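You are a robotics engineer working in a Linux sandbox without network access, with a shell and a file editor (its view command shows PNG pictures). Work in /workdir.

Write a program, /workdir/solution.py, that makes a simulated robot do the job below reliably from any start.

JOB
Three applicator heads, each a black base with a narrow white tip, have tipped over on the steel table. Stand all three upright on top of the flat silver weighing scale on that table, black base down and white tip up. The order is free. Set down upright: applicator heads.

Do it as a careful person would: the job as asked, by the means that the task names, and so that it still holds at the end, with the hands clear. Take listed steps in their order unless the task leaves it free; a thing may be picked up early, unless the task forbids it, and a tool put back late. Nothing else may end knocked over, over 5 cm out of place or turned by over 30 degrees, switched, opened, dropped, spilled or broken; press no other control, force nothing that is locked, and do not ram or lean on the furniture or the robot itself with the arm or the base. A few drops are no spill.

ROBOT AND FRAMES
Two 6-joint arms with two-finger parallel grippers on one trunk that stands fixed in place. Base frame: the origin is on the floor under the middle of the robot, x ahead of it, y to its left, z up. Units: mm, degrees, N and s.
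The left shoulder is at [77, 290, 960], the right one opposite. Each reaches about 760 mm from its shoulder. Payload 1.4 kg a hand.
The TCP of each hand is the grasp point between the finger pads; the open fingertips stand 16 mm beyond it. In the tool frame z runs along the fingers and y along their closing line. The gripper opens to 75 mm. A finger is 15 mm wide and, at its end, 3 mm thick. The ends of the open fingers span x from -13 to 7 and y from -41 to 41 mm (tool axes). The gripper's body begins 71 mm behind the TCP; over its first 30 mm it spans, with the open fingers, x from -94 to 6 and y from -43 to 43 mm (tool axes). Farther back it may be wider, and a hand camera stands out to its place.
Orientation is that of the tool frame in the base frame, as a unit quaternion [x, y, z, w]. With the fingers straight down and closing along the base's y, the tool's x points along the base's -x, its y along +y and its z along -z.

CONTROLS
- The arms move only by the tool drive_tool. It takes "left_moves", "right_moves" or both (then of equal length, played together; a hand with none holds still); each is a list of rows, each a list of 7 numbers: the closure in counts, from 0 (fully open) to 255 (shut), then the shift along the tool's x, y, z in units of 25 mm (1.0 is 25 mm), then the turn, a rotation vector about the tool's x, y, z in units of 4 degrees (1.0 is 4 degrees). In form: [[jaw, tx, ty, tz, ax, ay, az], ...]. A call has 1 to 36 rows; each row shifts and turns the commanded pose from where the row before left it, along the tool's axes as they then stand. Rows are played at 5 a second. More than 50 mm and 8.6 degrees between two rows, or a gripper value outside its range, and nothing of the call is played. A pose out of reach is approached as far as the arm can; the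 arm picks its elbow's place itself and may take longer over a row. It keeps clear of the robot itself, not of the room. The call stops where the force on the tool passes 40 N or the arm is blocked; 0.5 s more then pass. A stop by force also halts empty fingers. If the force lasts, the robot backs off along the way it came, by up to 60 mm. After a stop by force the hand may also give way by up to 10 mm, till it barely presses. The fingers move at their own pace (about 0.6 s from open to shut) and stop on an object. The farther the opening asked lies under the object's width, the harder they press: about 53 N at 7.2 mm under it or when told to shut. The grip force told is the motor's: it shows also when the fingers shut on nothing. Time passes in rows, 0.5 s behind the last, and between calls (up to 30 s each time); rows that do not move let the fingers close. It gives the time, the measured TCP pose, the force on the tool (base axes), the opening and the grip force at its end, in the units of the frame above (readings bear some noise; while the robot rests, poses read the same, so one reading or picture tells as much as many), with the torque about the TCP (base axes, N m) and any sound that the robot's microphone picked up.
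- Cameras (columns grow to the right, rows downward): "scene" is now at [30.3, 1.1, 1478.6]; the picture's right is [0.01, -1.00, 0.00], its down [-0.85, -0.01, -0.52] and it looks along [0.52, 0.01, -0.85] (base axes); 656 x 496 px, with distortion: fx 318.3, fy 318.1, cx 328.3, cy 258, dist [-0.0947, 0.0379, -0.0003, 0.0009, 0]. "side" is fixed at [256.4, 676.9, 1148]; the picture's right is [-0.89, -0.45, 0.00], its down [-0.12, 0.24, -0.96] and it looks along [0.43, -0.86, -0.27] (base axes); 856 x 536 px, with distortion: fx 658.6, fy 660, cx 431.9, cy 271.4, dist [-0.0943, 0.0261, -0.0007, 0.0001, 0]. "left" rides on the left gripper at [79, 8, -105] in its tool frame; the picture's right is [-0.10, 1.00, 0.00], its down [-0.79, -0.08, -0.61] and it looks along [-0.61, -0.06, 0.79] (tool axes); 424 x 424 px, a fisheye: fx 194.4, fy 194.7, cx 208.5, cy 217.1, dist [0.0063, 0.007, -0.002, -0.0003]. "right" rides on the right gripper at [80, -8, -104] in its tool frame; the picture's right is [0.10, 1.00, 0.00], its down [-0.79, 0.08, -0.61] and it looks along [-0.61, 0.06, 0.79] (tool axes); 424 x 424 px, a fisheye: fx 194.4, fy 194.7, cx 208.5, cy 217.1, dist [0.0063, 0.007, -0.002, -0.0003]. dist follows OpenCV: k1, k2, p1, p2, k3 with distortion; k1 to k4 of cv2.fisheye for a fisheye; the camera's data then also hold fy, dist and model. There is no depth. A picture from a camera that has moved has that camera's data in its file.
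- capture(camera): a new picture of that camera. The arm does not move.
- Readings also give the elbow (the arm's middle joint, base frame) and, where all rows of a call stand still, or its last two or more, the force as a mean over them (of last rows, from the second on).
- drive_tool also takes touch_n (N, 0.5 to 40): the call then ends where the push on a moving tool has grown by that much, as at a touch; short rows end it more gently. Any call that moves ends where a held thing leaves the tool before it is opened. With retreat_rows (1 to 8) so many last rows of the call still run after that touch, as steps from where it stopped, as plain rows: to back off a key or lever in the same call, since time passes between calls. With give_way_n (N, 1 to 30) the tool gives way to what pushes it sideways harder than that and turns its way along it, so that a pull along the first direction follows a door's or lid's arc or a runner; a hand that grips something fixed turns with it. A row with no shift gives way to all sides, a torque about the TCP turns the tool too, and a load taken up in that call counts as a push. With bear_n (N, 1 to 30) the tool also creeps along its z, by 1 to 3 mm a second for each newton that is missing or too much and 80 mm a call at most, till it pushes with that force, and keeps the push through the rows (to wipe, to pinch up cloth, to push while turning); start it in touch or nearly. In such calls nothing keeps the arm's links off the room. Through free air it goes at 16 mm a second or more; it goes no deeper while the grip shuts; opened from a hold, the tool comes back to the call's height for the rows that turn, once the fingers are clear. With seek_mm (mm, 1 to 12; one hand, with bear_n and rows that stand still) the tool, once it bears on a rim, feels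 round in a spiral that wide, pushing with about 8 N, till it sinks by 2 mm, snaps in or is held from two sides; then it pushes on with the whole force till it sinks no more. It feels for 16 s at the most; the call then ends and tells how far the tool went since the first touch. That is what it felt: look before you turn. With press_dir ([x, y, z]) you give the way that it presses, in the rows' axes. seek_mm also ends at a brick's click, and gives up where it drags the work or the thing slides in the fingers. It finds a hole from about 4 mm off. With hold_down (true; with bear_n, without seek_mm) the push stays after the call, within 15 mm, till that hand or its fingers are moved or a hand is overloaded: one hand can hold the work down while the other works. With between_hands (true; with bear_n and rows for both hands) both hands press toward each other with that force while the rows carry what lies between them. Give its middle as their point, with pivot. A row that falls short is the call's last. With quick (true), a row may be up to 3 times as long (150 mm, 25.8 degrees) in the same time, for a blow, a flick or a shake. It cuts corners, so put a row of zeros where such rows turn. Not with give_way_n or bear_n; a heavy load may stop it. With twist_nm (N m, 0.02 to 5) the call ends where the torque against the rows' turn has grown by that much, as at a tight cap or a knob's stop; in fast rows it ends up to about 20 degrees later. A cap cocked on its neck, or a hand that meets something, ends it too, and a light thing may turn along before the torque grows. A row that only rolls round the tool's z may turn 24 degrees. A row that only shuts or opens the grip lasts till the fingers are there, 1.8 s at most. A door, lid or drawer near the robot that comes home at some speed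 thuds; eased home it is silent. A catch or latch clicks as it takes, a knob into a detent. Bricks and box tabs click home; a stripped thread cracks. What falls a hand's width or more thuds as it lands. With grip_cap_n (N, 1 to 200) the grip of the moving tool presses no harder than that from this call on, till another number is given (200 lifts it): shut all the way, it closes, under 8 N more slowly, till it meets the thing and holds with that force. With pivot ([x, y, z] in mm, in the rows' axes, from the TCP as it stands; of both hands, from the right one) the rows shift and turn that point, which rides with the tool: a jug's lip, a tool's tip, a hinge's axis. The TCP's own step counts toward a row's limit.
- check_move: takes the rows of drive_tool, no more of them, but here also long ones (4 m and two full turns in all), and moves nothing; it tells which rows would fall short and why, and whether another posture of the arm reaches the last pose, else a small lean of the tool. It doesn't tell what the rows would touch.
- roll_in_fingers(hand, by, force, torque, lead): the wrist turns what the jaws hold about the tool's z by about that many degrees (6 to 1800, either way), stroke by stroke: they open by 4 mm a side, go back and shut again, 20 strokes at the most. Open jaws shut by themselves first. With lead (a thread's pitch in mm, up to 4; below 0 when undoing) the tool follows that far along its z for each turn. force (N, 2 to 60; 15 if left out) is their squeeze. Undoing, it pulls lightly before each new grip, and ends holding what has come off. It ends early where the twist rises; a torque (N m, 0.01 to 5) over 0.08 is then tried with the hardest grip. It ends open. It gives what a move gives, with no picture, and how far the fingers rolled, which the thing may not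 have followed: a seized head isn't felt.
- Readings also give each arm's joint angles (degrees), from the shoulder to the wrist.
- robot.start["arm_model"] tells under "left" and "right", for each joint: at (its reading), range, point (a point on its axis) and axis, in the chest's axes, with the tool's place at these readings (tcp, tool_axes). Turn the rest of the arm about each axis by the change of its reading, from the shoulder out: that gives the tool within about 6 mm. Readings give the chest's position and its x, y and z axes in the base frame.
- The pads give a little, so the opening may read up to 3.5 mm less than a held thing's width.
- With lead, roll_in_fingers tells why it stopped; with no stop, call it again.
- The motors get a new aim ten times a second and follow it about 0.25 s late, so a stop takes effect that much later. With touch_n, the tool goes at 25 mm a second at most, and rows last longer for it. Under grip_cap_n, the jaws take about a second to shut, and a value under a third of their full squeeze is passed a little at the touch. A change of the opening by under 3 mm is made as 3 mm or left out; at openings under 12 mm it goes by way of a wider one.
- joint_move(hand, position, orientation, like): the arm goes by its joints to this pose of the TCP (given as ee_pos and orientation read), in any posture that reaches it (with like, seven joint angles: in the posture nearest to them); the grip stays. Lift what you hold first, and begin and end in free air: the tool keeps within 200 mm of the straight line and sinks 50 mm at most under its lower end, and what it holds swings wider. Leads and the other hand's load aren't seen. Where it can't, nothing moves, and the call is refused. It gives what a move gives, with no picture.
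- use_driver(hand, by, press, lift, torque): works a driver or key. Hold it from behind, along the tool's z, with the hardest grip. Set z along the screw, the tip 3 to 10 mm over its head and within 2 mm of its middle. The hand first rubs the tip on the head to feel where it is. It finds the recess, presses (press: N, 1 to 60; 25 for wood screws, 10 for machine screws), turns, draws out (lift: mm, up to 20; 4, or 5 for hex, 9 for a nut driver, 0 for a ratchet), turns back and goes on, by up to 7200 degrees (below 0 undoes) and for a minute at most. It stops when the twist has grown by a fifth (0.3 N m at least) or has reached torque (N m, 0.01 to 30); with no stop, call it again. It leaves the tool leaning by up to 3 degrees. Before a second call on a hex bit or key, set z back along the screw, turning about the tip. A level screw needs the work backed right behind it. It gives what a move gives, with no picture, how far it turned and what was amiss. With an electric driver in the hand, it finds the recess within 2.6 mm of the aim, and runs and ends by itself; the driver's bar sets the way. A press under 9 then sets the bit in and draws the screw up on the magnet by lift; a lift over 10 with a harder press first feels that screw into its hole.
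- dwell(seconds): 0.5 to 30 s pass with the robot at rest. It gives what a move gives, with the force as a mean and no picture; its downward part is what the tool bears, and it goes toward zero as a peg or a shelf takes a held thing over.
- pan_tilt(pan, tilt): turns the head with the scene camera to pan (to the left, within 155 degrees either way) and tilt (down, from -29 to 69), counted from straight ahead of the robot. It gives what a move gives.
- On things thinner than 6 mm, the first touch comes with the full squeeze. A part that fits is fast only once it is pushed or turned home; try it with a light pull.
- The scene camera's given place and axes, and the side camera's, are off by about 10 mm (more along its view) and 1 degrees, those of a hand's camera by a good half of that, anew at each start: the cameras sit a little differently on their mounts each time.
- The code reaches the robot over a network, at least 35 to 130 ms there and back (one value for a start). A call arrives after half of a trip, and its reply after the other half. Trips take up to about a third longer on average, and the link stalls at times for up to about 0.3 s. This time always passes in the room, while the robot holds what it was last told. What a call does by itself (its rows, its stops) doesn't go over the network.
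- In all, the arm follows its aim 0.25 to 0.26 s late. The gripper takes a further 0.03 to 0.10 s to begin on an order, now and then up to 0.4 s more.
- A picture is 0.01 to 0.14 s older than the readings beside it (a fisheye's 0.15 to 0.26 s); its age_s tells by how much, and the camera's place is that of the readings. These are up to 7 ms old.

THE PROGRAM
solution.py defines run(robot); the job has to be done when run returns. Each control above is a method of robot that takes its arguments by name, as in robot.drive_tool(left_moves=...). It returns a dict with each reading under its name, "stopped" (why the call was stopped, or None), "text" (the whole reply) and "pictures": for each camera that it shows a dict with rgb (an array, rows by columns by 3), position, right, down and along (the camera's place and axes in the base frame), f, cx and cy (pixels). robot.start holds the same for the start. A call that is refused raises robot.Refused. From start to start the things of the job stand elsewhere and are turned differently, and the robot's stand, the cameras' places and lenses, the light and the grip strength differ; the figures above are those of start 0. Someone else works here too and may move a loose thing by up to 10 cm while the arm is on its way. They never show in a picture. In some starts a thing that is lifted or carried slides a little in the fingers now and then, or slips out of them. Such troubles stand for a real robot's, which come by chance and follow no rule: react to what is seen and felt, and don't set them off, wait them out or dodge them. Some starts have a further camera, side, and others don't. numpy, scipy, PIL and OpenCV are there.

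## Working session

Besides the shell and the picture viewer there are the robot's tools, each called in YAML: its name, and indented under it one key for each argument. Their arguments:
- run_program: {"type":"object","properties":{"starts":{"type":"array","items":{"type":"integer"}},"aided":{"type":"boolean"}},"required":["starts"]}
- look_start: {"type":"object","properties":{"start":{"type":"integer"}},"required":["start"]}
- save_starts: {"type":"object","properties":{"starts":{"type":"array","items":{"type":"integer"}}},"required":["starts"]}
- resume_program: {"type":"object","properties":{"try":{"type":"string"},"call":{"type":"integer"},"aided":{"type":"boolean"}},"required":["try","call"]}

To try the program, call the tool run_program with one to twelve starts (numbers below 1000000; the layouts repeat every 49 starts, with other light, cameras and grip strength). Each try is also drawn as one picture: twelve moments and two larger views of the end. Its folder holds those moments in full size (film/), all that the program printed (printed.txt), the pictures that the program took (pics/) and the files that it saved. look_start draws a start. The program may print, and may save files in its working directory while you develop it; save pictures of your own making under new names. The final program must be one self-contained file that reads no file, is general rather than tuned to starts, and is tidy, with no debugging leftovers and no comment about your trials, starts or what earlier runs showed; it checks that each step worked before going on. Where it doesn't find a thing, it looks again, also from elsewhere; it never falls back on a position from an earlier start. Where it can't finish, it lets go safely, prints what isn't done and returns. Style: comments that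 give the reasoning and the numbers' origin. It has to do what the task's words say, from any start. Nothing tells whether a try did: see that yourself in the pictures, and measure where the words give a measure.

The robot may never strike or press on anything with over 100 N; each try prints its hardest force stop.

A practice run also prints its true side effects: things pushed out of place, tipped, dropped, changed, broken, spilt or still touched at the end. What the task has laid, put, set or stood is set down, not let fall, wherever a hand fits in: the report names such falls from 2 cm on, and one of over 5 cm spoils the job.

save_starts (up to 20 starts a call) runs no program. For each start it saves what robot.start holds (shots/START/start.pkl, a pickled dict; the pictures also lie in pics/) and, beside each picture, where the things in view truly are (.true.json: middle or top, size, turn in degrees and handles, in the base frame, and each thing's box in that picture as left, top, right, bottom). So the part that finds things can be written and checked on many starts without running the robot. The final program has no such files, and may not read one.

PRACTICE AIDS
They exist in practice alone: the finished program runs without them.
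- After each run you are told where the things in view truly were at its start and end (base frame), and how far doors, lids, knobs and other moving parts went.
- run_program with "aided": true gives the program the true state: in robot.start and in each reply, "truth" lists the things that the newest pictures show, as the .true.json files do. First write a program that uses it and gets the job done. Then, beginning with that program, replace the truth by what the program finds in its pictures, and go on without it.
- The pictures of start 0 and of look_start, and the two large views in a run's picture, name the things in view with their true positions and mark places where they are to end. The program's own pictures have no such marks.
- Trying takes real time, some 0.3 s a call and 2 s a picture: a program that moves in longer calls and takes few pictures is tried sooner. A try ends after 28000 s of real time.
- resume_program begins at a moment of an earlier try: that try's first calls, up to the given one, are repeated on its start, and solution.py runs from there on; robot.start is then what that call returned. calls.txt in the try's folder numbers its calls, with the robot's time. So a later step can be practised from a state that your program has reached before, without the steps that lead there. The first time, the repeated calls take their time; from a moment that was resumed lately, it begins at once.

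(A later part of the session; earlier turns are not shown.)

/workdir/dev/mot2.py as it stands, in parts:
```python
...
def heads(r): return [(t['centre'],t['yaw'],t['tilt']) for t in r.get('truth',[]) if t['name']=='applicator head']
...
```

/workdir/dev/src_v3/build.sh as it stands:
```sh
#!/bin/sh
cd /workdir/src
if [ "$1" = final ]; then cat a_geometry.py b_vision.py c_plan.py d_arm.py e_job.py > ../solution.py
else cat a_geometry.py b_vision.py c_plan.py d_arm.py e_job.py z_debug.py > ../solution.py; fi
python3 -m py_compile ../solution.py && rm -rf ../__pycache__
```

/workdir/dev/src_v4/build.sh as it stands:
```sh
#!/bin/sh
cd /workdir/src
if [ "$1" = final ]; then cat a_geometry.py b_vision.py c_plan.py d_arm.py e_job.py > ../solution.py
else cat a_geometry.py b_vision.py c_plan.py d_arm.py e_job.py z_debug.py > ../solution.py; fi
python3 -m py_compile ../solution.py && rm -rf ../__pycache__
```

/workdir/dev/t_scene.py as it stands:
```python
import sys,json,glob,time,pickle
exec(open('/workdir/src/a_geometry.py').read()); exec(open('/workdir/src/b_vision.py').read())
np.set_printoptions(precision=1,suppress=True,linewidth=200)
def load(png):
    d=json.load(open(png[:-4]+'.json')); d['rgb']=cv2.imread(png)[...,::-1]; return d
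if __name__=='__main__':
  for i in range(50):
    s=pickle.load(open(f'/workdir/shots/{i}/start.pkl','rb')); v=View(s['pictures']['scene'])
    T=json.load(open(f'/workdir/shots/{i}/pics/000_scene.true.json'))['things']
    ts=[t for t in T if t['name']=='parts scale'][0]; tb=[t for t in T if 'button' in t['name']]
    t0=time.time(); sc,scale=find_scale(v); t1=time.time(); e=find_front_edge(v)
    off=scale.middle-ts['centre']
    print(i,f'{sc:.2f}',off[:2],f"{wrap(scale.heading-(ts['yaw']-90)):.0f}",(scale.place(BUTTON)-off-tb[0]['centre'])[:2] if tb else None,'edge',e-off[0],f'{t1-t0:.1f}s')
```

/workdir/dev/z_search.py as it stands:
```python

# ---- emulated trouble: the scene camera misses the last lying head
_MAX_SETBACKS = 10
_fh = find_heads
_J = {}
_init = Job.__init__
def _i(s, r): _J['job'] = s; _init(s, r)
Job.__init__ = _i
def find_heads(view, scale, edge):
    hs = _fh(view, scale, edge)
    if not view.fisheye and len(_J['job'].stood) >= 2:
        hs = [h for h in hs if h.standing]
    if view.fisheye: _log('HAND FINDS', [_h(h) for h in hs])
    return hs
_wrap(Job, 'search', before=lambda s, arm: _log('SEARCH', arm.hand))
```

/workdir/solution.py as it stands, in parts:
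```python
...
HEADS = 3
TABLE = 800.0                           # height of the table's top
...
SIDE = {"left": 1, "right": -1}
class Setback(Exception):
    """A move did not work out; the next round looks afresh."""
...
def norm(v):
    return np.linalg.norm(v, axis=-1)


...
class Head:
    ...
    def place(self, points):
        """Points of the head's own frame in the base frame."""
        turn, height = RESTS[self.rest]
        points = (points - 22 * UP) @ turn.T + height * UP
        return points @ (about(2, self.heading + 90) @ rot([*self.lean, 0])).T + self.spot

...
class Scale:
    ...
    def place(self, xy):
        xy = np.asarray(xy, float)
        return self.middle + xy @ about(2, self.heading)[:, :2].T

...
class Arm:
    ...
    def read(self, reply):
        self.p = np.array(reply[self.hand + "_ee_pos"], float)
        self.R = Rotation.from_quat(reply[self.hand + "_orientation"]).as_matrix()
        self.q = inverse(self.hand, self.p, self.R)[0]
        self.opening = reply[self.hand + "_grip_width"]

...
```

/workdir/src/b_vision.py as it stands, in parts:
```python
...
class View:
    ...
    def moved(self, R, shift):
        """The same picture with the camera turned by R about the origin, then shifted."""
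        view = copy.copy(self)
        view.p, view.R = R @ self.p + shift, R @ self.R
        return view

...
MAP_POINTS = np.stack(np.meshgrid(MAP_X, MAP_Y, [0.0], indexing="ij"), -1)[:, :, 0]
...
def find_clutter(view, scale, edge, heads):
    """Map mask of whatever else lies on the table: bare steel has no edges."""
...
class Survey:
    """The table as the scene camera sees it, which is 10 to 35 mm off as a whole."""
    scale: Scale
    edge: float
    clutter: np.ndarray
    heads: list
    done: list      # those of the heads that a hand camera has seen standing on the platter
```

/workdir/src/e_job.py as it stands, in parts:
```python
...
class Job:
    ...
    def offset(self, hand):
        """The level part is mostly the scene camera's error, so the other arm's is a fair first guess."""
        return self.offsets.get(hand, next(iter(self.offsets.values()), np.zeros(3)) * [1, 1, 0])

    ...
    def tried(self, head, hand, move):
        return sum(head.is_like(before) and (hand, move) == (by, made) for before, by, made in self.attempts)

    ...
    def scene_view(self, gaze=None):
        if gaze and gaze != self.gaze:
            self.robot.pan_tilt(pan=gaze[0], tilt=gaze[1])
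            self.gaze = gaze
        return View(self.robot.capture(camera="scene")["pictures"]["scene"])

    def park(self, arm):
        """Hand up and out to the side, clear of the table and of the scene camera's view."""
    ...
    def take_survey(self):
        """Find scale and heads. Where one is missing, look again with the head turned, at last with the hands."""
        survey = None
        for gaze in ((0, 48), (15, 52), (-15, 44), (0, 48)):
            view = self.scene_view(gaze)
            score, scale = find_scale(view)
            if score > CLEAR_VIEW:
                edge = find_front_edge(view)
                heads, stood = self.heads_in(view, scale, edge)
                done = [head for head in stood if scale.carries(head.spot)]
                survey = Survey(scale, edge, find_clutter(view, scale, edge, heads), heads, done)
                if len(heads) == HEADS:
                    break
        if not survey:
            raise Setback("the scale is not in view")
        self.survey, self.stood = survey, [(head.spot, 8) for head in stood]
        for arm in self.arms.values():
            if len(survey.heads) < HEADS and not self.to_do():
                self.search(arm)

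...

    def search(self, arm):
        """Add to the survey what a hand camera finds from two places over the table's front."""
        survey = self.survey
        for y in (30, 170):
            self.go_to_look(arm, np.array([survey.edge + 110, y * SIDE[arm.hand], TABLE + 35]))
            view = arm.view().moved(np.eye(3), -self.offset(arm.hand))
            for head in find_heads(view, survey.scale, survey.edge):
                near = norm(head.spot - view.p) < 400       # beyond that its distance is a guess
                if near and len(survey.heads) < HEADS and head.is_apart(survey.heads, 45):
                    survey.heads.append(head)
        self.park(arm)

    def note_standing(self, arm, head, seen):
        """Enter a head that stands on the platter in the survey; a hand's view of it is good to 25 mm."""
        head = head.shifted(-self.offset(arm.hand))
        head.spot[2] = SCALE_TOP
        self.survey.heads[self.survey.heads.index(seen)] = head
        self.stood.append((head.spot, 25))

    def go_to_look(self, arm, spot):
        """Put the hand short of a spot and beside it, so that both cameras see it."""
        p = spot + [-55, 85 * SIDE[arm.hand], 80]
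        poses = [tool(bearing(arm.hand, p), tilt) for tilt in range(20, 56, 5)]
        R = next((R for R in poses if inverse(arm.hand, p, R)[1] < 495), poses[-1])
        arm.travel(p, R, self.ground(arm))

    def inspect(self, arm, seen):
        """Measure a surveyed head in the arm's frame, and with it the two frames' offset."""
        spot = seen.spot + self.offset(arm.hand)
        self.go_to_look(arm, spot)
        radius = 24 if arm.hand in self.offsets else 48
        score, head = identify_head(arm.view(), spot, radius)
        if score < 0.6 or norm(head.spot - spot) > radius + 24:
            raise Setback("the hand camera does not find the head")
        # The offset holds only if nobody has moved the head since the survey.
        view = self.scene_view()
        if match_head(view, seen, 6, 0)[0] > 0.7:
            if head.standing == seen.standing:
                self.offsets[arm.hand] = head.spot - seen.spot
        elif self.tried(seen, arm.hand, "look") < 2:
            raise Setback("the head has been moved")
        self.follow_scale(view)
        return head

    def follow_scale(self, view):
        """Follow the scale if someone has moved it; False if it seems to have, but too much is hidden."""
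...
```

```bash
cd /workdir; awk '/SEARCH/{f=1} f' runs/024_start50001/log.txt | cut -c1-160 | head -120; cat dev/show.py; ls runs/024_start50001/pics | tail -30
```

```text
[106   189] SEARCH left
[107   195]      err [-0.1  0.6  1.5] [ 0.  -0.2  0.6] at [554.9 115.6 916.5] D486 w0.0 F [-7.1  2.6 -2.1]
[108   195]    fit 0.92 [681.2 -55.6 781. ] h-33 d [ 53.8 -49.2 -37. ] lean [3.7 0.7] 
[108   195]    fit 0.74 [629.1  -6.  811.6] h-29 SIDE d [ 1.7  0.4 -6.4] lean [4.1 0.2] 
[108   195]    fit 0.84 [626.8  -9.5 823.5] h25 STANDING d [-0.6 -3.1  5.5] lean [-4.9  0.1] 
[108   195]    fit 0.83 [712.1 -52.5 814.1] h-27 d [ 11.7 -12.3  -3.9] lean [3.  0.1] 
[108   195]    fit 0.84 [716.8 -60.2 805.5] h-54 SIDE d [ 16.4 -19.9 -12.5] lean [ 5.  -0.3] 
[108   195]    fit 0.80 [690.7 -34.8 827.5] h34 STANDING d [-9.7  5.4  9.5] lean [-5.2  0.1] 
[108   195]    fit 0.97 [642.3 163.4 805.8] h-90 d [ -7.7 -12.6   5.8] lean [-2.1  0.1] 
[108   195]    fit 0.94 [653.4 165.1 791.8] h-85 SIDE d [  3.4 -10.9  -8.2] lean [-2.1 -1.3] 
[108   195]    fit 0.62 [662.2 180.4 792.6] h75 STANDING d [12.2  4.4 -7.4] lean [-1.1 -0.1] 
[108   195]    fit 0.48 [562.4 -18.  805.2] h-75 d [ 13.3 -15.2 -12.8] lean [ 2.8 -0.1] 
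[108   195]    fit 0.53 [546.3  -5.2 810.4] h-62 SIDE d [-2.7 -2.4 -7.6] lean [ 4.7 -0.1] 
[108   195]    fit 0.29 [557.  -16.5 809.3] h40 STANDING d [  7.9 -13.6  -8.7] lean [1.3 0. ] 
[108   195]    fit 0.56 [ 480.3 -264.7  774. ] h-81 d [  8.3 -68.7 -26. ] lean [-4. -0.] 
[108   195]    fit 0.60 [461.9 -72.3 850.4] h-88 SIDE d [-10.1 123.7  50.4] lean [-1.2  0.3] 
[108   195]    fit 0.34 [ 477.1 -207.   791.6] h-24 STANDING d [  5.1 -11.   -8.4] lean [-1.9  0.1] 
[108   195]    fit 0.32 [477.5  95.7 796. ] h90 d [-10.5  -4.3  -4. ] lean [ 0.6 -0.2] 
[108   195]    fit 0.44 [488.6  92.9 786.6] h-78 SIDE d [  0.6  -7.1 -13.4] lean [-0.3 -0.5] 
[108   195]    fit 0.21 [490.4 101.2 819. ] h-2 STANDING d [ 2.4  1.2 19. ] lean [-3.3  0.1] 
[108   195]    fit 0.37 [573.4  88.4 792.2] h-88 d [ 1.4 -9.6 -7.8] lean [0.1 0.2] 
[108   195]    fit 0.35 [564.7  96.4 799.5] h-86 SIDE d [-7.3 -1.6 -0.5] lean [-0.7 -0.2] 
[108   195]    fit 0.24 [579.2 114.8 809.3] h-60 STANDING d [ 7.2 16.8  9.3] lean [-0.9  0.1] 
[108   195]    fit 0.73 [ 654.5 -336.2  790.5] h-92 d [ 26.5 -44.2  -9.5] lean [ 3.  -0.2] 
[108   195]    fit 0.45 [ 669.3 -346.5  782.6] h-2 SIDE d [ 41.3 -54.5 -17.4] lean [-0.8  0.2] 
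[108   195]    fit 0.35 [ 659.4 -333.7  790.5] h-89 STANDING d [ 31.4 -41.7  -9.5] lean [-0.2 -0.1] 
[108   195]    fit 0.73 [ 748.  -351.4  790.5] h-83 d [ 20.  -43.4  -9.5] lean [ 2.3 -0.3] 
[108   195]    fit 0.48 [ 747.5 -342.6  789.3] h1 SIDE d [ 19.5 -34.6 -10.7] lean [-1.1  0.1] 
[108   195]    fit 0.37 [ 744.7 -340.6  793.1] h-87 STANDING d [ 16.7 -32.6  -6.9] lean [-0.3 -0.2] 
[108   195]    fit 0.76 [ 805.  -354.1  793. ] h-74 d [ 11.  -34.1  -7. ] lean [ 2.3 -0.5] 
[108   195]    fit 0.47 [ 797.6 -349.1  790. ] h-0 SIDE d [  3.6 -29.1 -10. ] lean [-1.3  0.1] 
[108   195]    fit 0.37 [ 814.1 -321.4  805.5] h-83 STANDING d [20.1 -1.4  5.5] lean [-0.2 -0. ] 
[108   195]    fit 0.80 [ 578.9 -346.7  781.5] h-89 d [  8.9 -66.7 -18.5] lean [ 3.5 -0.3] 
[108   195]    fit 0.57 [ 553.8 -267.6  799.3] h-86 SIDE d [-16.2  12.4  -0.7] lean [-0.5 -0.1] 
[108   195]    fit 0.36 [ 581.3 -342.9  781.9] h-96 STANDING d [ 11.3 -62.9 -18.1] lean [-0.3  0. ] 
[108   195]    fit 0.37 [580.   27.6 786.6] h146 d [ 34.   -4.4 -13.4] lean [-3.9  0.2] 
[108   195]    fit 0.42 [558.3  -3.8 793.3] h95 SIDE d [ 12.3 -35.8  -6.7] lean [-1.9 -0.4] 
[108   195]    fit 0.29 [545.9  57.5 815. ] h-29 STANDING d [-0.1 25.5 15. ] lean [-0.8  0.8] 
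[108   195] HAND FINDS ['[642.3 163.4 800. ] h-90', '[626.8  -9.5 818. ] h25 STANDING', '[690.7 -34.8 818. ] h34 STANDING', '[ 578.9 -346.7  800. ] h-89']
[109   202]      err [-1.   0.9 -0.1] [-0.1  0.4 -0.2] at [554.  255.9 914.9] D479 w0.0 F [ 5.7 -0.5 -0.4]
[110   202]    fit 0.90 [668.3 -64.1 784. ] h-51 d [ 45.4 -67.8 -34. ] lean [0.9 0.5] 
[110   202]    fit 0.89 [649.7 -43.1 794.6] h-68 SIDE d [ 26.7 -46.8 -23.4] lean [ 3.2 -0.2] 
[110   202]    fit 0.84 [639.4 -22.1 807.3] h28 STANDING d [ 16.5 -25.8 -10.7] lean [ 1.8 -0. ] 
[110   202]    fit 0.91 [743.4 -90.8 790.8] h-47 d [ 50.5 -60.4 -27.2] lean [-0.5  0.3] 
[110   202]    fit 0.92 [729.6 -79.8 792.4] h-61 SIDE d [ 36.7 -49.5 -25.6] lean [2.1 0.2] 
[110   202]    fit 0.84 [712.5 -54.7 808. ] h36 STANDING d [ 19.6 -24.3 -10. ] lean [ 2.7 -0.1] 
[110   202]    fit 0.98 [643.  170.1 804. ] h-91 d [-7.  -9.9  4. ] lean [-2.5 -0.2] 
[110   202]    fit 0.84 [654.2 164.6 788.4] h-91 SIDE d [  4.2 -15.4 -11.6] lean [-5.6 -0.5] 
[110   202]    fit 0.54 [626.9 191.4 823.5] h-87 STANDING d [-23.1  11.4  23.5] lean [-0.4  1. ] 
[110   202]    fit 0.98 [643.2 170.  803.8] h-91 d [  9.2 -18.    3.8] lean [-2.5 -0.1] 
[110   202]    fit 0.85 [652.4 165.3 789.9] h-91 SIDE d [ 18.4 -22.7 -10.1] lean [-5.7 -0.6] 
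[110   202]    fit 0.55 [627.6 191.1 822.9] h-87 STANDING d [-6.4  3.1 22.9] lean [-0.4  1.1] 
[110   202]    fit 0.50 [566.  553.7 795.4] h-0 d [-0.  -4.3 -4.6] lean [-2.   0.2] 
[110   202]    fit 0.75 [530.4 472.4 860.8] h46 SIDE d [-35.6 -85.6  60.8] lean [-3.9 -0.5] 
[110   202]    fit 0.36 [585.6 589.9 800.4] h-37 STANDING d [19.6 31.9  0.4] lean [1.2 0.3] 
[110   202]    fit 0.56 [565.1 -28.  794.7] h-71 d [ 17.5 -40.6 -23.3] lean [2.6 0.5] 
[110   202]    fit 0.51 [542.2  27.4 819.4] h-57 SIDE d [-5.4 14.7  1.4] lean [2.6 0.3] 
[110   202]    fit 0.31 [538.7  33.6 804.6] h-38 STANDING d [ -9.   20.9 -13.4] lean [-0.2  0.1] 
[110   202]    fit 0.34 [478.7 189.1 772.9] h178 d [ -9.3  11.1 -27.1] lean [1.5 0. ] 
[110   202]    fit 0.47 [488.8 183.8 789. ] h-78 SIDE d [  0.8   5.8 -11. ] lean [-1.  -0.7] 
[110   202]    fit 0.21 [492.8 187.9 810.4] h-5 STANDING d [ 4.8  9.9 10.4] lean [-1.7  0.2] 
[110   202]    fit 0.35 [586.7 113.6 791.6] h-126 d [ -1.3 -12.4  -8.4] lean [0.2 0.4] 
[110   202]    fit 0.35 [591.2 113.4 783. ] h-122 SIDE d [  3.2 -12.6 -17. ] lean [-0.3 -0.3] 
[110   202]    fit 0.21 [603.3 121.  801.4] h-102 STANDING d [15.3 -5.   1.4] lean [ 0.1 -0.1] 
[110   202]    fit 0.33 [591.3 131.9 804.9] h-8 d [-13.7  -2.8 -13.1] lean [-0.5 -0.2] 
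[110   202]    fit 0.36 [604.8 135.  812.4] h-36 SIDE d [-0.2  0.4 -5.6] lean [-2.   0.2] 
[110   202]    fit 0.20 [596.  127.6 810.1] h75 STANDING d [-9.1 -7.1 -7.9] lean [0.1 0.2] 
[110   202]    fit 0.73 [861.7  85.5 795.4] h-83 d [27.7 -4.5 -4.6] lean [1.  0.1] 
[110   202]    fit 0.65 [805.6 101.9 819.8] h-50 SIDE d [-28.4  11.9  19.8] lean [ 8.2 -0.1] 
[110   202]    fit 0.62 [899.5  72.7 779.5] h-11 STANDING d [ 65.5 -17.3 -20.5] lean [-0.1  0.6] 
[110   202]    fit 0.76 [ 747.  -317.6  793.4] h-82 d [  3.  -35.6  -6.6] lean [ 1.8 -0.3] 
[110   202]    fit 0.49 [ 788.  -324.8  789.1] h-1 SIDE d [ 44.  -42.8 -10.9] lean [-0.8  0.1] 
[110   202]    fit 0.37 [ 751.  -316.9  792.2] h-79 STANDING d [  7.  -34.9  -7.8] lean [ 0.  -0.1] 
[110   202]    fit 0.36 [568.9 112.8 801.8] h30 d [ 6.9 18.8  1.8] lean [ 0.1 -0.2] 
[110   202]    fit 0.36 [560.8  71.8 814.2] h-129 SIDE d [ -1.2 -22.2  14.2] lean [-0.8 -0.1] 
[110   202]    fit 0.31 [562.2  56.8 793.3] h-30 STANDING d [  0.2 -37.2  -6.7] lean [-1.8 -0.2] 
[110   202]    fit 0.73 [ 655.  -311.7  789.6] h-93 d [ 13.  -49.7 -10.4] lean [ 2.1 -0.2] 
[110   202]    fit 0.45 [ 652.2 -312.6  784.7] h-4 SIDE d [ 10.2 -50.6 -15.3] lean [-0.6  0.2] 
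[110   202]    fit 0.35 [ 647.5 -307.1  789.3] h-90 STANDING d [  5.5 -45.1 -10.7] lean [-0.2 -0.1] 
[110   202]    fit 0.72 [ 708.2 -320.6  789.6] h-87 d [  8.2 -46.6 -10.4] lean [ 2.2 -0.2] 
[110   202]    fit 0.46 [ 735.4 -309.1  791.5] h-0 SIDE d [ 35.4 -35.1  -8.5] lean [-0.7  0.1] 
[110   202]    fit 0.34 [ 718.8 -320.1  789. ] h-86 STANDING d [ 18.8 -46.1 -11. ] lean [-0.1 -0.1] 
[110   202]    fit 0.72 [ 690.8 -313.4  791. ] h-87 d [ 16.8 -45.4  -9. ] lean [ 2.1 -0.2] 
[110   202]    fit 0.45 [ 684.  -316.2  785.7] h-3 SIDE d [ 10.  -48.2 -14.3] lean [-0.7  0.2] 
[110   202]    fit 0.34 [ 670.6 -317.5  787.3] h-92 STANDING d [ -3.4 -49.5 -12.7] lean [-0.3 -0.1] 
[110   202]    fit 0.36 [537.3  84.1 818. ] h-87 d [-14.7  18.1  18. ] lean [-1.3  0.3] 
[110   202]    fit 0.47 [559.2  58.5 814.4] h-57 SIDE d [ 7.2 -7.5 14.4] lean [3.2 0.1] 
[110   202]    fit 0.31 [564.7  51.9 789.9] h-37 STANDING d [ 12.7 -14.1 -10.1] lean [-1.9 -0.4] 
[110   202]    fit 0.74 [ 778.7 -323.1  793.3] h-83 d [ -1.3 -35.1  -6.7] lean [ 1.8 -0.3] 
[110   202]    fit 0.44 [ 800.7 -356.6  775.8] h-152 SIDE d [ 20.7 -68.6 -24.2] lean [-0.4 -0.2] 
[110   202]    fit 0.38 [ 800.5 -301.5  801. ] h-74 STANDING d [ 20.5 -13.5   1. ] lean [-0.2 -0. ] 
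[110   202] HAND FINDS ['[643.2 170.  800. ] h-91', '[712.5 -54.7 818. ] h36 STANDING', '[639.4 -22.1 818. ] h28 STANDING']
[111   212]      err [ 0.  -1.1  2.8] [ 0.4 -0.5 -0.1] at [300.  428.9 972.8] D329 w0.0 F [2.9 0.8 0.1]
[111   212] SURVEY edge 500.0 ['[697.  -16.5 818. ] h30 STANDING DONE', '[632.8   8.4 818. ] h22 STANDING DONE', '[642.3 163.4 800. ] h-90'] 
[112   216]      err [1.7 0.  1.9] [ 0.1 -0.5  0.1] at [585.4 261.9 881.9] D492 w0.0 F [ 5.2 -0.7  1.8]
[113   216]    fit 0.98 [636.4 182.5 802.8] h-92 d [-2.3  5.7  2.8] lean [-2.3 -0.5] 
[113   216]    fit 0.78 [653.  194.9 788.9] h-3 SIDE d [ 14.3  18.  -11.1] lean [7.  0.2] 
[113   216]    fit 0.53 [626.5 202.4 816.3] h-81 STANDING d [-12.2  25.6  16.3] lean [-1.4  1.2] 
[114   216]    scale (6,) 0.95 [661.2  27.5] 161
[114   216]    scale (130,) 0.95 [661.2  27.5] 161
[114   216]   inspected left [636.4 182.5 802.8] h-92 offset [-5.9 19.1  2.8]
[114   216] Setback: this arm has no way to move the head.
[115   221]      err [-0.6 -0.4 -2. ] [-0.   0.2  0.1] at [584.8 261.5 929.9] D510 w0.0 F [-10.9   0.8  -3.3]
[116   225]      err [-0.9 -0.6  1. ] [-0.1  0.1 -0.1] at [299.1 429.4 971. ] D330 w0.0 F [2.3 0.9 1.7]
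[117   225]    scale () 0.95 [661.3  27.5] 162
[119   228]    scale () 0.95 [658.1  30.6] 162
[121   231]    scale () 0.95 [662.6  25. ] 162
[123   235]    scale () 0.95 [661.2  27.5] 161
[123   235] SEARCH left
[124   241]      err [ 2.  -1.8  2.2] [-0.1 -0.5 -0. ] at [557.  113.2 917.2] D488 w0.0 F [-7.9  3.8 -2.1]
[125   241]    fit 0.81 [688.6 -39.5 825.6] h-26 d [-8.3  1.1  7.6] lean [ 4.7 -0.1] 
[125   241]    fit 0.83 [723.6 -69.2 799.3] h-55 SIDE d [ 26.8 -28.6 -18.7] lean [ 3.7 -0.2] 
[125   241]    fit 0.80 [692.3 -39.8 824.8] h33 STANDING d [-4.5  0.8  6.8] lean [-3.8  0. ] 
[125   241]    fit 0.92 [678.7 -57.2 781.4] h-34 d [ 52.9 -48.6 -36.6] lean [4.3 0.8] 
[125   241]    fit 0.73 [627.3  -8.2 811.6] h-30 SIDE d [ 1.5  0.4 -6.4] lean [4.4 0.3] 
[125   241]    fit 0.83 [628.3 -14.  821.6] h26 STANDING d [ 2.5 -5.4  3.6] lean [-4.7  0.1] 
[125   241]    fit 0.97 [644.1 157.9 803.6] h-90 d [ -3.9 -14.1   3.6] lean [-1.9  0.3] 
[125   241]    fit 0.94 [654.6 159.7 790. ] h-85 SIDE d [  6.6 -12.3 -10. ] lean [-2.1 -1.4] 
[125   241]    fit 0.61 [662.2 174.6 792.3] h77 STANDING d [14.2  2.6 -7.7] lean [-0.3 -0.2] 
[125   241]    fit 0.48 [562.2 -18.7 806.6] h-77 d [ 11.1 -13.6 -11.4] lean [ 3.6 -0. ] 
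from t_scene import *
import os
def snaps(run):
    d=glob.glob(f'/workdir/runs/{run}*')[0]
    S=pickle.load(open(f'{d}/snaps.pkl','rb'))
    files=sorted((f for f in os.listdir(f'{d}/pics') if f.endswith('.png') and not f.startswith('000') and ('left' in f or 'right' in f)),key=lambda f:int(f.split('_')[0]))
    out={}
    for x in S:
        for f in x['fits']:
            for k in ('head','guess'):
                if not isinstance(f[k][2],str): f[k]=(*f[k][:2],'base' if f[k][2] else 'flat',*f[k][3:])
    if len(S)!=len(files): print('count',len(S),len(files))
    for s,f in zip(S,files): s['file']=f"{d}/pics/{f}"; out[s['n']]=s
    return out
def view_of(s,k=0):
    v=View(load(s['file'])); v.p,v.R=s['mount']; v.hide_hand(s['w']); v.p,v.R=s['fits'][k]['cam']; return v
def tile(v,head,txt,size=130,k=3,draw=True):
    P,n,pol=head_outline(v,head,2.0); uv=v.project(head.place(P)); m=np.round(uv.mean(0))
    img=(255*(v.rgb[...,::-1]/255.)**0.6).astype(np.uint8)
    a=cv2.resize(cv2.getRectSubPix(img,(size+1,size+1),tuple(m)),None,fx=k,fy=k,interpolation=cv2.INTER_CUBIC)
    if draw:
        for u,vis in zip(uv,v.visible(uv)): cv2.circle(a,tuple(np.round((u-m+size/2)*k+(k-1)/2).astype(int).tolist()),1 if vis else 0,(0,0,255) if vis else (255,0,0),-1)
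    cv2.putText(a,txt,(3,12),0,0.45,(0,255,255)); return a
def sheet(ims,cols=4):
    while len(ims)%cols: ims.append(np.zeros_like(ims[0]))
    cv2.imwrite('/tmp/m.png',np.vstack([np.hstack(ims[i:i+cols]) for i in range(0,len(ims),cols)]))
if __name__=='__main__':
    S=snaps(sys.argv[1]); ims=[]
    for n in map(int,sys.argv[2:]):
        s=S[n]
        for k,f in enumerate(s['fits'][:2]): ims.append(tile(view_of(s,k),Head(*f['head']),f"{n} {f['score']:.2f}"))
    sheet(ims)
140_scene.json
140_scene.png
143_scene.json
143_scene.png
145_scene.json
145_scene.png
147_scene.json
147_scene.png
149_scene.json
149_scene.png
151_left.json
151_left.png
154_left.json
154_left.png
158_left.json
158_left.png
159_scene.json
159_scene.png
162_scene.json
162_scene.png
164_scene.json
164_scene.png
166_scene.json
166_scene.png
168_scene.json
168_scene.png
170_left.json
170_left.png
172_left.json
172_left.png
```

```bash
cd /workdir; python3 - <<'E'
p='src/e_job.py'; s=open(p).read()
old=s[s.index("    def search(self, arm):"):s.index("    def note_standing(")]
new='''    def search(self, arm):
        """Add to the survey what a hand camera finds from two places over the table's front."""
        survey = self.survey
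        for y in (30, 170):
            self.go_to_look(arm, np.array([survey.edge + 110, y * SIDE[arm.hand], TABLE + 35]))
            view = arm.view().moved(np.eye(3), -self.offset(arm.hand))
            # At 300 mm a head can seem 80 mm farther off than it is; beyond 400 its distance is a guess.
            found = [head for head in find_heads(view, survey.scale, survey.edge) if norm(head.spot - view.p) < 400]
            for known in survey.heads:
                distances = [norm(head.spot - known.spot) for head in found]
                if min(distances, default=np.inf) < 90:
                    del found[np.argmin(distances)]
            for head in found[:HEADS - len(survey.heads)]:
                score, fit = match_head(survey.view, head, 27, 15)
                survey.heads.append(fit if score > 0.55 else head)
                survey.clutter &= norm((MAP_POINTS - head.spot)[..., :2]) > 60      # it passed for clutter
            if len(survey.heads) == HEADS:
                break
        self.park(arm)

'''
s=s.replace(old,new)
s=s.replace("survey = Survey(scale, edge, find_clutter(view, scale, edge, heads), heads, done)","survey = Survey(view, scale, edge, find_clutter(view, scale, edge, heads), heads, done)")
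s=s.replace("""        elif self.tried(seen, arm.hand, "look") < 2:
""","""        elif match_head(self.survey.view, seen, 6, 0)[0] > 0.7 and self.tried(seen, arm.hand, "look") < 2:
""")
open(p,'w').write(s)
p='src/b_vision.py'; s=open(p).read()
s=s.replace("""35 mm off as a whole.\"\"\"
    scale: Scale""","""35 mm off as a whole.\"\"\"
    view: View
    scale: Scale""")
open(p,'w').write(s)
E
grep -n "Survey(" -r dev/*.py src/*.py | head; tail -12 src/b_vision.py
cat >> dev/z_search.py <<'E'
_mh = match_head
def match_head(view, guess, *a, **k):
    r = _mh(view, guess, *a, **k)
    if not view.fisheye and len(_J['job'].stood) >= 2 and not guess.standing and _J['job'].robot.start['left_ee_pos'][0] * 10 % 2 < 1:
        return min(r[0], 0.4), r[1]
    return r
E
src/build.sh; cat dev/z_search.py >> solution.py; python3 -m py_compile solution.py && echo ok
```

```text
dev/t12.py:5:    T=Survey(S.scale,S.edge,S.clutter,done+rest,list(done))
dev/t8.py:5:    v=View(load(fs[idx])); sc=find_scale(v)[1]; e=find_front_edge(v); hs=find_heads(v,sc,e); S=Survey(sc,e,find_clutter(v,sc,e,hs),hs,[h for h in hs if h.standing])
dev/t_plan.py:9:    return Survey(Scale(np.r_[ts['centre'][:2],818.],ts['yaw']-90),480+err+dx,cl,[Head(np.r_[h[:2],800.],-90.) for h in hs],[])
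src/e_job.py:64:                survey = Survey(view, scale, edge, find_clutter(view, scale, edge, heads), heads, done)

@dataclass
class Survey:
    """The table as the scene camera sees it, which is 10 to 35 mm off as a whole."""
    view: View
    scale: Scale
    edge: float
    clutter: np.ndarray
    heads: list
    done: list      # those of the heads that a hand camera has seen standing on the platter


ok
```

run_program:
  starts: [50001,70123,300074,409070]

```text
start 50001: the program ran to its end; ended at 378 s after 199 calls; force stops 0; side effects: none; picture: runs/025_start50001/film.png
truly, at the start (base frame, mm): applicator head middle [600.0, -132.0, 807.0], turned 0.0 degrees; parts scale middle [648.0, 36.0, 809.0], turned -108.0 degrees; applicator head middle [630.0, 188.0, 807.0], turned 0.0 degrees; applicator head middle [700.0, -132.0, 807.0], turned 0.0 degrees; parts scale tare button middle [549.0, 10.0, 819.0], slid to -0.0 (shut 0.0, open 2.0)
truly, at the end (base frame, mm): applicator head middle [680.0, -9.0, 840.0], turned 122.0 degrees; parts scale middle [648.0, 36.0, 809.0], turned -108.0 degrees; applicator head middle [622.0, 98.0, 840.0], turned 81.0 degrees; applicator head middle [619.0, 16.0, 840.0], turned 132.0 degrees; empty tray middle [706.0, -480.0, 807.0], turned -90.0 degrees
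truly, parts that move: parts scale tare button slides from 0 (shut) to 2 (open) mm: -0 at the start, -0 to -0 on the way, -0 at the end; spray bottle trigger turns from 0 (shut) to 20 (open) degrees: -0 at the start, -0 to -0 on the way, -0 at the end; inspection lamp switch slides from 0 (shut) to 2 (open) mm: -0 at the start, -0 to -0 on the way, -0 at the end
199 All three heads stand upright on the scale.

start 70123: the program ran to its end; ended at 401 s after 221 calls; force stops 0; side effects: none; picture: runs/025_start70123/film.png
truly, at the start (base frame, mm): applicator head middle [600.0, -182.0, 807.0], turned 0.0 degrees; parts scale middle [669.0, -4.0, 809.0], turned 87.0 degrees; applicator head middle [630.0, 138.0, 807.0], turned 0.0 degrees; applicator head middle [700.0, -182.0, 807.0], turned 0.0 degrees
truly, at the end (base frame, mm): applicator head middle [672.0, -20.0, 840.0], turned 113.0 degrees; parts scale middle [669.0, -4.0, 809.0], turned 87.0 degrees; applicator head middle [616.0, 61.0, 840.0], turned 77.0 degrees; applicator head middle [617.0, -25.0, 840.0], turned 98.0 degrees
truly, parts that move: parts scale tare button slides from 0 (shut) to 2 (open) mm: -0 at the start, -0 to -0 on the way, -0 at the end; spray bottle trigger turns from 0 (shut) to 20 (open) degrees: -0 at the start, -0 to -0 on the way, -0 at the end; inspection lamp switch slides from 0 (shut) to 2 (open) mm: -0 at the start, -0 to -0 on the way, -0 at the end
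221 All three heads stand upright on the scale.

start 300074: the program ran to its end; ended at 417 s after 212 calls; force stops 0; side effects: none; picture: runs/025_start300074/film.png
truly, at the start (base frame, mm): applicator head middle [650.0, -182.0, 807.0], turned 0.0 degrees; parts scale middle [632.0, -28.0, 809.0], turned -104.0 degrees; applicator head middle [680.0, 138.0, 807.0], turned 0.0 degrees; applicator head middle [750.0, -182.0, 807.0], turned 0.0 degrees; parts scale tare button middle [535.0, -61.0, 819.0], slid to -0.0 (shut 0.0, open 2.0)
truly, at the end (base frame, mm): applicator head middle [653.0, -1.0, 840.0], turned 86.0 degrees; parts scale middle [632.0, -28.0, 809.0], turned -104.0 degrees; applicator head middle [590.0, 17.0, 840.0], turned 65.0 degrees; applicator head middle [625.0, -56.0, 840.0], turned 109.0 degrees
truly, parts that move: parts scale tare button slides from 0 (shut) to 2 (open) mm: -0 at the start, -0 to -0 on the way, -0 at the end; spray bottle trigger turns from 0 (shut) to 20 (open) degrees: -0 at the start, -0 to -0 on the way, -0 at the end; inspection lamp switch slides from 0 (shut) to 2 (open) mm: -0 at the start, -0 to -0 on the way, -0 at the end
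212 All three heads stand upright on the scale.

start 409070: the program ran to its end; ended at 1056 s after 461 calls; force stops 0; side effects: none; picture: runs/025_start409070/film.png
truly, at the start (base frame, mm): applicator head middle [600.0, -182.0, 807.0], turned 0.0 degrees; parts scale middle [666.0, -29.0, 809.0], turned 180.0 degrees; applicator head middle [630.0, 138.0, 807.0], turned 0.0 degrees; applicator head middle [700.0, -182.0, 807.0], turned 0.0 degrees; parts scale tare button middle [611.0, 57.0, 819.0], slid to -0.0 (shut 0.0, open 2.0)
truly, at the end (base frame, mm): applicator head middle [688.0, -42.0, 840.0], turned 102.0 degrees; parts scale middle [666.0, -29.0, 809.0], turned 180.0 degrees; applicator head middle [646.0, 27.0, 840.0], turned 72.0 degrees; applicator head middle [647.0, -71.0, 840.0], turned 111.0 degrees
truly, parts that move: parts scale tare button slides from 0 (shut) to 2 (open) mm: -0 at the start, -0 to -0 on the way, -0 at the end; spray bottle trigger turns from 0 (shut) to 20 (open) degrees: -0 at the start, -0 to -0 on the way, -0 at the end; inspection lamp switch slides from 0 (shut) to 2 (open) mm: -0 at the start, -0 to -0 on the way, -0 at the end
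205 Setback: this arm has no way to move the head.
220 Setback: this arm has no way to move the head.
257 Setback: this arm has no way to move the head.
272 Setback: this arm has no way to move the head.
309 Setback: this arm has no way to move the head.
324 Setback: this arm has no way to move the head.
381 Setback: this arm has no way to move the head.
396 Setback: this arm has no way to move the head.
461 All three heads stand upright on the scale.
```

```bash
cd /workdir; for s in 409070; do echo == $s; awk '/SEARCH/{f=1} f' runs/025_start$s/log.txt | grep -v -E " fit | err |scale \(|HAND FINDS" | cut -c1-200 | head -70; done;  for s in 50001 70123 300074; do echo == $s; awk '/SEARCH/{f=1} f' runs/025_start$s/log.txt | grep -E "inspected|SURVEY" | cut -c1-200 | head -70; done
```

```text
== 409070
[140   247] SEARCH left
[143   264] SURVEY edge 496.0 ['[700.  -39.4 818. ] h7 STANDING DONE', '[658.8 -70.1 818. ] h29 STANDING DONE', '[641.8 130.6 800. ] h-88'] 
[146   268]   inspected left [635.7 134.9 798.6] h-89 offset [-6.5  4.6 -0. ]
[146   268] DRAG left o0 tilt42 cost0 [-70.7  20.3  -0. ]
[153   280]   in place, miss [-0.1  0.  18.4]
[164   306] SEARCH left
[167   325] SURVEY edge 496.0 ['[700.4 -39.6 818. ] h17 STANDING DONE', '[659.  -70.1 818. ] h28 STANDING DONE', '[561.7 154.2 800. ] h-96'] 
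[170   328]   inspected left [556.6 162.  797.7] h-95 offset [-6.5  4.6 -0. ]
[170   328] FETCH left o56 tilt25 cost5 -> [539.5 248.  800. ] h-105
[177   342]   in place, miss [-3.1  0.9  3.3]
[178   345]    grip 0 -> 31.2
[189   360]    touch True [ 0.5 -0.4  0.2]
[190   362]    grip 51 -> 51.2
[199   381] SEARCH left
[202   401] SURVEY edge 496.0 ['[700.2 -39.5 818. ] h9 STANDING DONE', '[659. -70. 818.] h28 STANDING DONE', '[544.2 235.  800. ] h-107'] 
[205   404]   inspected left [538.  244.7 795.8] h-106 offset [-6.5  4.6 -0. ]
[205   404] Setback: this arm has no way to move the head.
[214   424] SEARCH left
[217   444] SURVEY edge 496.0 ['[700.  -39.4 818. ] h9 STANDING DONE', '[658.8 -69.8 818. ] h27 STANDING DONE', '[544.1 234.7 800. ] h-107'] 
[220   446]   inspected left [538.9 244.3 795.9] h-106 offset [-6.5  4.6 -0. ]
[220   446] Setback: this arm has no way to move the head.
[229   466] SEARCH left
[232   483] SURVEY edge 496.0 ['[700.2 -39.5 818. ] h7 STANDING DONE', '[659.1 -69.8 818. ] h27 STANDING DONE', '[544.  234.3 800. ] h-107'] 
[235   489]   inspected right [534.2 247.1 797.7] h-111 offset [-6.5  4.6 -4.6]
[235   489] DRAG right o0 tilt66 cost0 [  0.7 -35.   -0. ]
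[239   497]   in place, miss [ 0.5 -3.5 20.5]
[251   524] SEARCH left
[254   541] SURVEY edge 496.0 ['[700.3 -39.4 818. ] h7 STANDING DONE', '[659.2 -70.  818. ] h27 STANDING DONE', '[545.6 215.1 800. ] h-103'] 
[257   544]   inspected left [540.4 224.3 796.2] h-102 offset [-6.5  4.6 -0. ]
[257   544] Setback: this arm has no way to move the head.
[266   562] SEARCH left
[269   579] SURVEY edge 496.0 ['[700.2 -39.5 818. ] h10 STANDING DONE', '[658.8 -69.8 818. ] h23 STANDING DONE', '[545.4 215.3 800. ] h-104'] 
[272   582]   inspected left [541.6 223.8 795. ] h-102 offset [-6.5  4.6 -0. ]
[272   582] Setback: this arm has no way to move the head.
[281   600] SEARCH left
[284   618] SURVEY edge 496.0 ['[700.4 -39.4 818. ] h9 STANDING DONE', '[658.6 -69.7 818. ] h22 STANDING DONE', '[545.3 215.  800. ] h-103'] 
[287   624]   inspected right [535.4 225.2 797.5] h-108 offset [-6.5  4.6 -4.6]
[287   624] DRAG right o0 tilt63 cost0 [ -0.1 -35.   -0. ]
[291   632]   in place, miss [ 0.9 -3.6 18. ]
[303   659] SEARCH left
[306   675] SURVEY edge 496.0 ['[700.2 -39.6 818. ] h7 STANDING DONE', '[659.1 -69.9 818. ] h27 STANDING DONE', '[544.6 197.5 800. ] h-100'] 
[309   678]   inspected left [540.1 206.9 795.9] h-99 offset [-6.5  4.6 -0. ]
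[309   678] Setback: this arm has no way to move the head.
[318   696] SEARCH left
[321   714] SURVEY edge 496.0 ['[700.2 -39.4 818. ] h8 STANDING DONE', '[658.9 -70.  818. ] h27 STANDING DONE', '[544.7 198.2 800. ] h-100'] 
[324   717]   inspected left [540.6 207.  795.7] h-99 offset [-6.5  4.6 -0. ]
[324   717] Setback: this arm has no way to move the head.
[333   736] SEARCH left
[336   753] SURVEY edge 496.0 ['[700.4 -39.5 818. ] h8 STANDING DONE', '[658.9 -69.7 818. ] h24 STANDING DONE', '[544.7 198.5 800. ] h-100'] 
[339   759]   inspected right [536.7 211.2 795.7] h-104 offset [-6.5  4.6 -4.6]
[339   759] DRAG right o0 tilt57 cost0 [ -6.7 -34.4  -0. ]
[343   766]   in place, miss [-1.8 -3.9 21.6]
[354   792] SEARCH left
[357   809] SURVEY edge 496.0 ['[700.5 -39.8 818. ] h18 STANDING DONE', '[659.1 -70.  818. ] h28 STANDING DONE', '[544.4 187.3 800. ] h-101'] 
[360   815]   inspected right [536.5 200.5 796.7] h-105 offset [-6.5  4.6 -4.6]
[360   815] DRAG right o0 tilt54 cost0 [ -7.  -34.3  -0. ]
[364   823]   in place, miss [ 0.4 -3.2 16.7]
[375   848] SEARCH left
[378   864] SURVEY edge 496.0 ['[700.2 -39.4 818. ] h8 STANDING DONE', '[659.  -70.1 818. ] h27 STANDING DONE', '[548.9 184.5 800. ] h-103'] 
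[381   868]   inspected left [543.3 193.3 796.9] h-102 offset [-6.5  4.6 -0. ]
[381   868] Setback: this arm has no way to move the head.
[390   886] SEARCH left
[393   905] SURVEY edge 496.0 ['[700.  -39.5 818. ] h9 STANDING DONE', '[659.2 -69.9 818. ] h28 STANDING DONE', '[548.8 184.6 800. ] h-103'] 
[396   908]   inspected left [543.9 193.1 796.6] h-102 offset [-6.5  4.6 -0. ]
[396   908] Setback: this arm has no way to move the head.
[405   928] SEARCH left
[408   947] SURVEY edge 496.0 ['[699.9 -39.5 818. ] h9 STANDING DONE', '[658.7 -69.7 818. ] h24 STANDING DONE', '[549.1 184.2 800. ] h-103'] 
[411   952]   inspected right [542.  198.4 795.9] h-108 offset [-6.5  4.6 -4.6]
[411   952] DRAG right o0 tilt57 cost0 [ -8.5 -34.   -0. ]
[415   961]   in place, miss [ 1.9 -2.8 17.9]
== 50001
[135   261] SURVEY edge 500.0 ['[694.3 -19.4 818. ] h34 STANDING DONE', '[632.7   6.8 818. ] h44 STANDING DONE', '[641.9 165.2 800. ] h-90'] 
[138   265]   inspected left [636.4 182.7 802.1] h-91 offset [-3.5 11.3 -0. ]
[169   326] SURVEY edge 500.0 ['[694.3 -19.1 818. ] h33 STANDING DONE', '[632.6   7.1 818. ] h41 STANDING DONE', '[581.5 272.1 800. ] h-114'] 
[172   329]   inspected left [573.9 293.8 801.4] h-112 offset [-3.5 11.3 -0. ]
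[199   378] SURVEY edge 500.0 ['[694.3 -19.2 818. ] h33 STANDING DONE', '[632.4   7.  818. ] h41 STANDING DONE', '[637.9  88.7 818. ] h-12 STANDING DONE'] 
== 70123
[140   245] SURVEY edge 474.0 ['[661.4  -8.5 818. ] h20 STANDING DONE', '[606.2 -13.2 818. ] h4 STANDING DONE', '[620.2 129.  800. ] h-90'] 
[143   249]   inspected left [641.1 128.3 810.6] h-91 offset [20.5 -7.4 -0. ]
[161   294] SURVEY edge 474.0 ['[660.8  -8.6 818. ] h15 STANDING DONE', '[606.3 -13.2 818. ] h8 STANDING DONE', '[534.2 155.9 800. ] h-102'] 
[164   297]   inspected left [555.  155.8 808.4] h-103 offset [20.5 -7.4 -0. ]
[194   353] SURVEY edge 474.0 ['[660.8  -8.7 818. ] h16 STANDING DONE', '[606.1 -13.3 818. ] h8 STANDING DONE', '[556.4 276.3 800. ] h-114'] 
[197   356]   inspected left [573.1 285.6 806.7] h-113 offset [20.5 -7.4 -0. ]
[221   400] SURVEY edge 474.0 ['[661.1  -8.6 818. ] h16 STANDING DONE', '[606.1 -13.3 818. ] h8 STANDING DONE', '[606.8  74.4 818. ] h-15 STANDING DONE'] 
== 300074
[122   230] SURVEY edge 538.0 ['[652.7  -1.9 818. ] h-4 STANDING DONE', '[625.3 -55.7 818. ] h19 STANDING DONE', '[679.2 135.4 800. ] h-87'] 
[125   234]   inspected left [682.8 128.4 805.6] h-93 offset [ 3.6 -7.   5.6]
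[143   284] SURVEY edge 538.0 ['[653.2  -1.9 818. ] h-4 STANDING DONE', '[625.7 -55.5 818. ] h17 STANDING DONE', '[600.9 145.3 800. ] h-45'] 
[146   290]   inspected left [597.3 145.7 804.9] h-36 offset [-3.6  0.5  4.9]
[182   368] SURVEY edge 538.0 ['[653.3  -1.9 818. ] h-5 STANDING DONE', '[625.4 -55.5 818. ] h11 STANDING DONE', '[567.7 291.6 800. ] h-101'] 
[185   371]   inspected left [564.8 294.6 803.2] h-106 offset [-2.9  3.   3.2]
[212   416] SURVEY edge 538.0 ['[653.1  -2.1 818. ] h1 STANDING DONE', '[625.7 -55.8 818. ] h22 STANDING DONE', '[590.7  15.9 818. ] h-18 STANDING DONE'] 
```

```bash
cd /workdir; python3 - <<'E'
p='src/e_job.py'; s=open(p).read()
old=s[s.index("        # The offset holds only if nobody"):s.index("        self.follow_scale(view)\n        return head")]
new='''        # The level part of the offset holds only if the scene camera sees the head still in its place.
        view = self.scene_view()
        was_there, is_there = (match_head(picture, seen, 6, 0)[0] > 0.7 for picture in (self.survey.view, view))
        if was_there and not is_there and self.tried(seen, arm.hand, "look") < 2:
            raise Setback("the head has been moved")
        if head.standing == seen.standing:
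            self.offsets[arm.hand] = np.where([is_there, is_there, True], head.spot - seen.spot, self.offset(arm.hand))
'''
s=s.replace(old,new)
open(p,'w').write(s)
p='dev/t_plan.py'; s=open(p).read()
s=s.replace("return Survey(Scale(","return Survey(None,Scale(")
open(p,'w').write(s)
E
awk 'length>120{print FILENAME": "FNR": "length}' src/[a-e]*.py
src/build.sh; cat dev/z_search.py >> solution.py; python3 -m py_compile solution.py && echo ok
```

```text
ok
```

run_program:
  starts: [409070,300111]

```text
start 409070: the program ran to its end; ended at 384 s after 206 calls; force stops 0; side effects: none; picture: runs/026_start409070/film.png
truly, at the start (base frame, mm): applicator head middle [600.0, -182.0, 807.0], turned 0.0 degrees; parts scale middle [666.0, -29.0, 809.0], turned 180.0 degrees; applicator head middle [630.0, 138.0, 807.0], turned 0.0 degrees; applicator head middle [700.0, -182.0, 807.0], turned 0.0 degrees; parts scale tare button middle [611.0, 57.0, 819.0], slid to -0.0 (shut 0.0, open 2.0)
truly, at the end (base frame, mm): applicator head middle [625.0, -11.0, 840.0], turned 104.0 degrees; parts scale middle [666.0, -29.0, 809.0], turned 180.0 degrees; applicator head middle [696.0, 57.0, 840.0], turned 49.0 degrees; applicator head middle [666.0, -82.0, 840.0], turned 111.0 degrees
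truly, parts that move: parts scale tare button slides from 0 (shut) to 2 (open) mm: -0 at the start, -0 to -0 on the way, -0 at the end; spray bottle trigger turns from 0 (shut) to 20 (open) degrees: -0 at the start, -0 to -0 on the way, -0 at the end
206 All three heads stand upright on the scale.

start 300111: the program ran to its end; ended at 335 s after 181 calls; force stops 0; side effects: none; picture: runs/026_start300111/film.png
truly, at the start (base frame, mm): applicator head middle [600.0, -132.0, 807.0], turned 0.0 degrees; parts scale middle [623.0, 23.0, 809.0], turned -4.0 degrees; applicator head middle [630.0, 188.0, 807.0], turned 0.0 degrees; applicator head middle [700.0, -132.0, 807.0], turned 0.0 degrees; parts scale tare button middle [672.0, -67.0, 819.0], slid to -0.0 (shut 0.0, open 2.0)
truly, at the end (base frame, mm): applicator head middle [657.0, -8.0, 840.0], turned 104.0 degrees; parts scale middle [623.0, 23.0, 809.0], turned -4.0 degrees; applicator head middle [595.0, 66.0, 840.0], turned 91.0 degrees; applicator head middle [597.0, -14.0, 840.0], turned 106.0 degrees; empty tray middle [706.0, -480.0, 807.0], turned -90.0 degrees
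truly, parts that move: parts scale tare button slides from 0 (shut) to 2 (open) mm: -0 at the start, -0 to -0 on the way, -0 at the end; spray bottle trigger turns from 0 (shut) to 20 (open) degrees: -0 at the start, -0 to -0 on the way, -0 at the end; inspection lamp switch slides from 0 (shut) to 2 (open) mm: -0 at the start, -0 to -0 on the way, -0 at the end
181 All three heads stand upright on the scale.
```

```bash
cd /workdir; python3 dev/dist.py 016 017 018 019 022 023 | cut -c1-210 | head -90
```

```text
016_start50001
   [106   204] load 0.68 d [ 0.2 -0.4 -0.6] lean [2.  0.1]
   [156   292] load 0.72 d [3.  0.1 5.3] lean [ 5.7 -0.3]
016_start50022
   [ 39    75] scale [65.   4.2]
   [117   226] load 0.74 d [ 0.2  3.1 14.8] lean [ 8.6 -0.2]
016_start60051
   [161   281] Setback: the fingers do not get into place.
017_start70246
   [ 43    78] load 0.94 d [ 4.4  1.  -3. ] lean [8.4 0.1]
017_start70615
   [ 43    76] load 0.91 d [ 2.4  5.1 -3.4] lean [5.  0.1]
017_start71107
   [ 43    79] load 0.77 d [1.6 1.  6.9] lean [5.7 0.3]
017_start71230
   [113   220] load 0.61 d [-0.1  0.4  0.6] lean [-1.   0.1]
017_start71353
   [159   294] width 30.7->29.8
18_start104729
   [111   215] load 0.93 d [ 1.7  6.3 -8.4] lean [13.3 -0.3]
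18_start177147
   [ 37    71] scale [-66.8 -13.9]
18_start202021
   [ 44    77] load 0.80 d [0.4 1.9 9. ] lean [6.3 0.2]
   [ 83   160] width 31.0->30.2
18_start248832
   [107   211] Setback: the head is not in the fingers as it should be (opening 40 mm).
   [122   244] Setback: the head is not in the fingers as it should be (opening 44 mm).
   [137   278] Setback: the head is not in the fingers as it should be (opening 41 mm).
   [157   310] Setback: the head is out of reach that way.
19_start177147
   [ 61   110] Setback: the head is not in the fingers as it should be (opening 18 mm).
   [108   190] Setback: the head is not where it was.
   [118   211] Setback: the head is not where it was.
   [128   233] Setback: the head is not where it was.
   [136   252] Setback: the head is out of reach that way.
   [144   272] Setback: the head is out of reach that way.
   [160   303] Setback: the head is not where it was.
   [176   334] Setback: the head is not where it was.
019_start50022
   [113   203] load 0.84 d [1.9 1.4 5.6] lean [ 4.  -0.1]
   [235   421] load 0.77 d [ 3.3  0.4 11.4] lean [8. 0.]
22_start177147
   [ 77   154] Setback: the head is out of reach that way.
22_start248832
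   [ 44    79] load 0.93 d [-0.3  0.9 -2.9] lean [ 8.  -0.2]
22_start300039
   [ 17    29] Setback: the head is not in the fingers as it should be (opening 16 mm).
022_start50022
   [ 84   156] load 0.97 d [ 3.2 -0.6 15. ] lean [11.4 -0.1]
23_start407256
   [ 71   130] load 0.79 d [ 2.9  3.5 -7.5] lean [2.  0.3]
23_start410884
   [ 28    53] Setback: the head was not seen to stay upright.
23_start418144
   [ 45    81] load 0.91 d [ 1.1  3.  14.7] lean [12.  -0.6]
```

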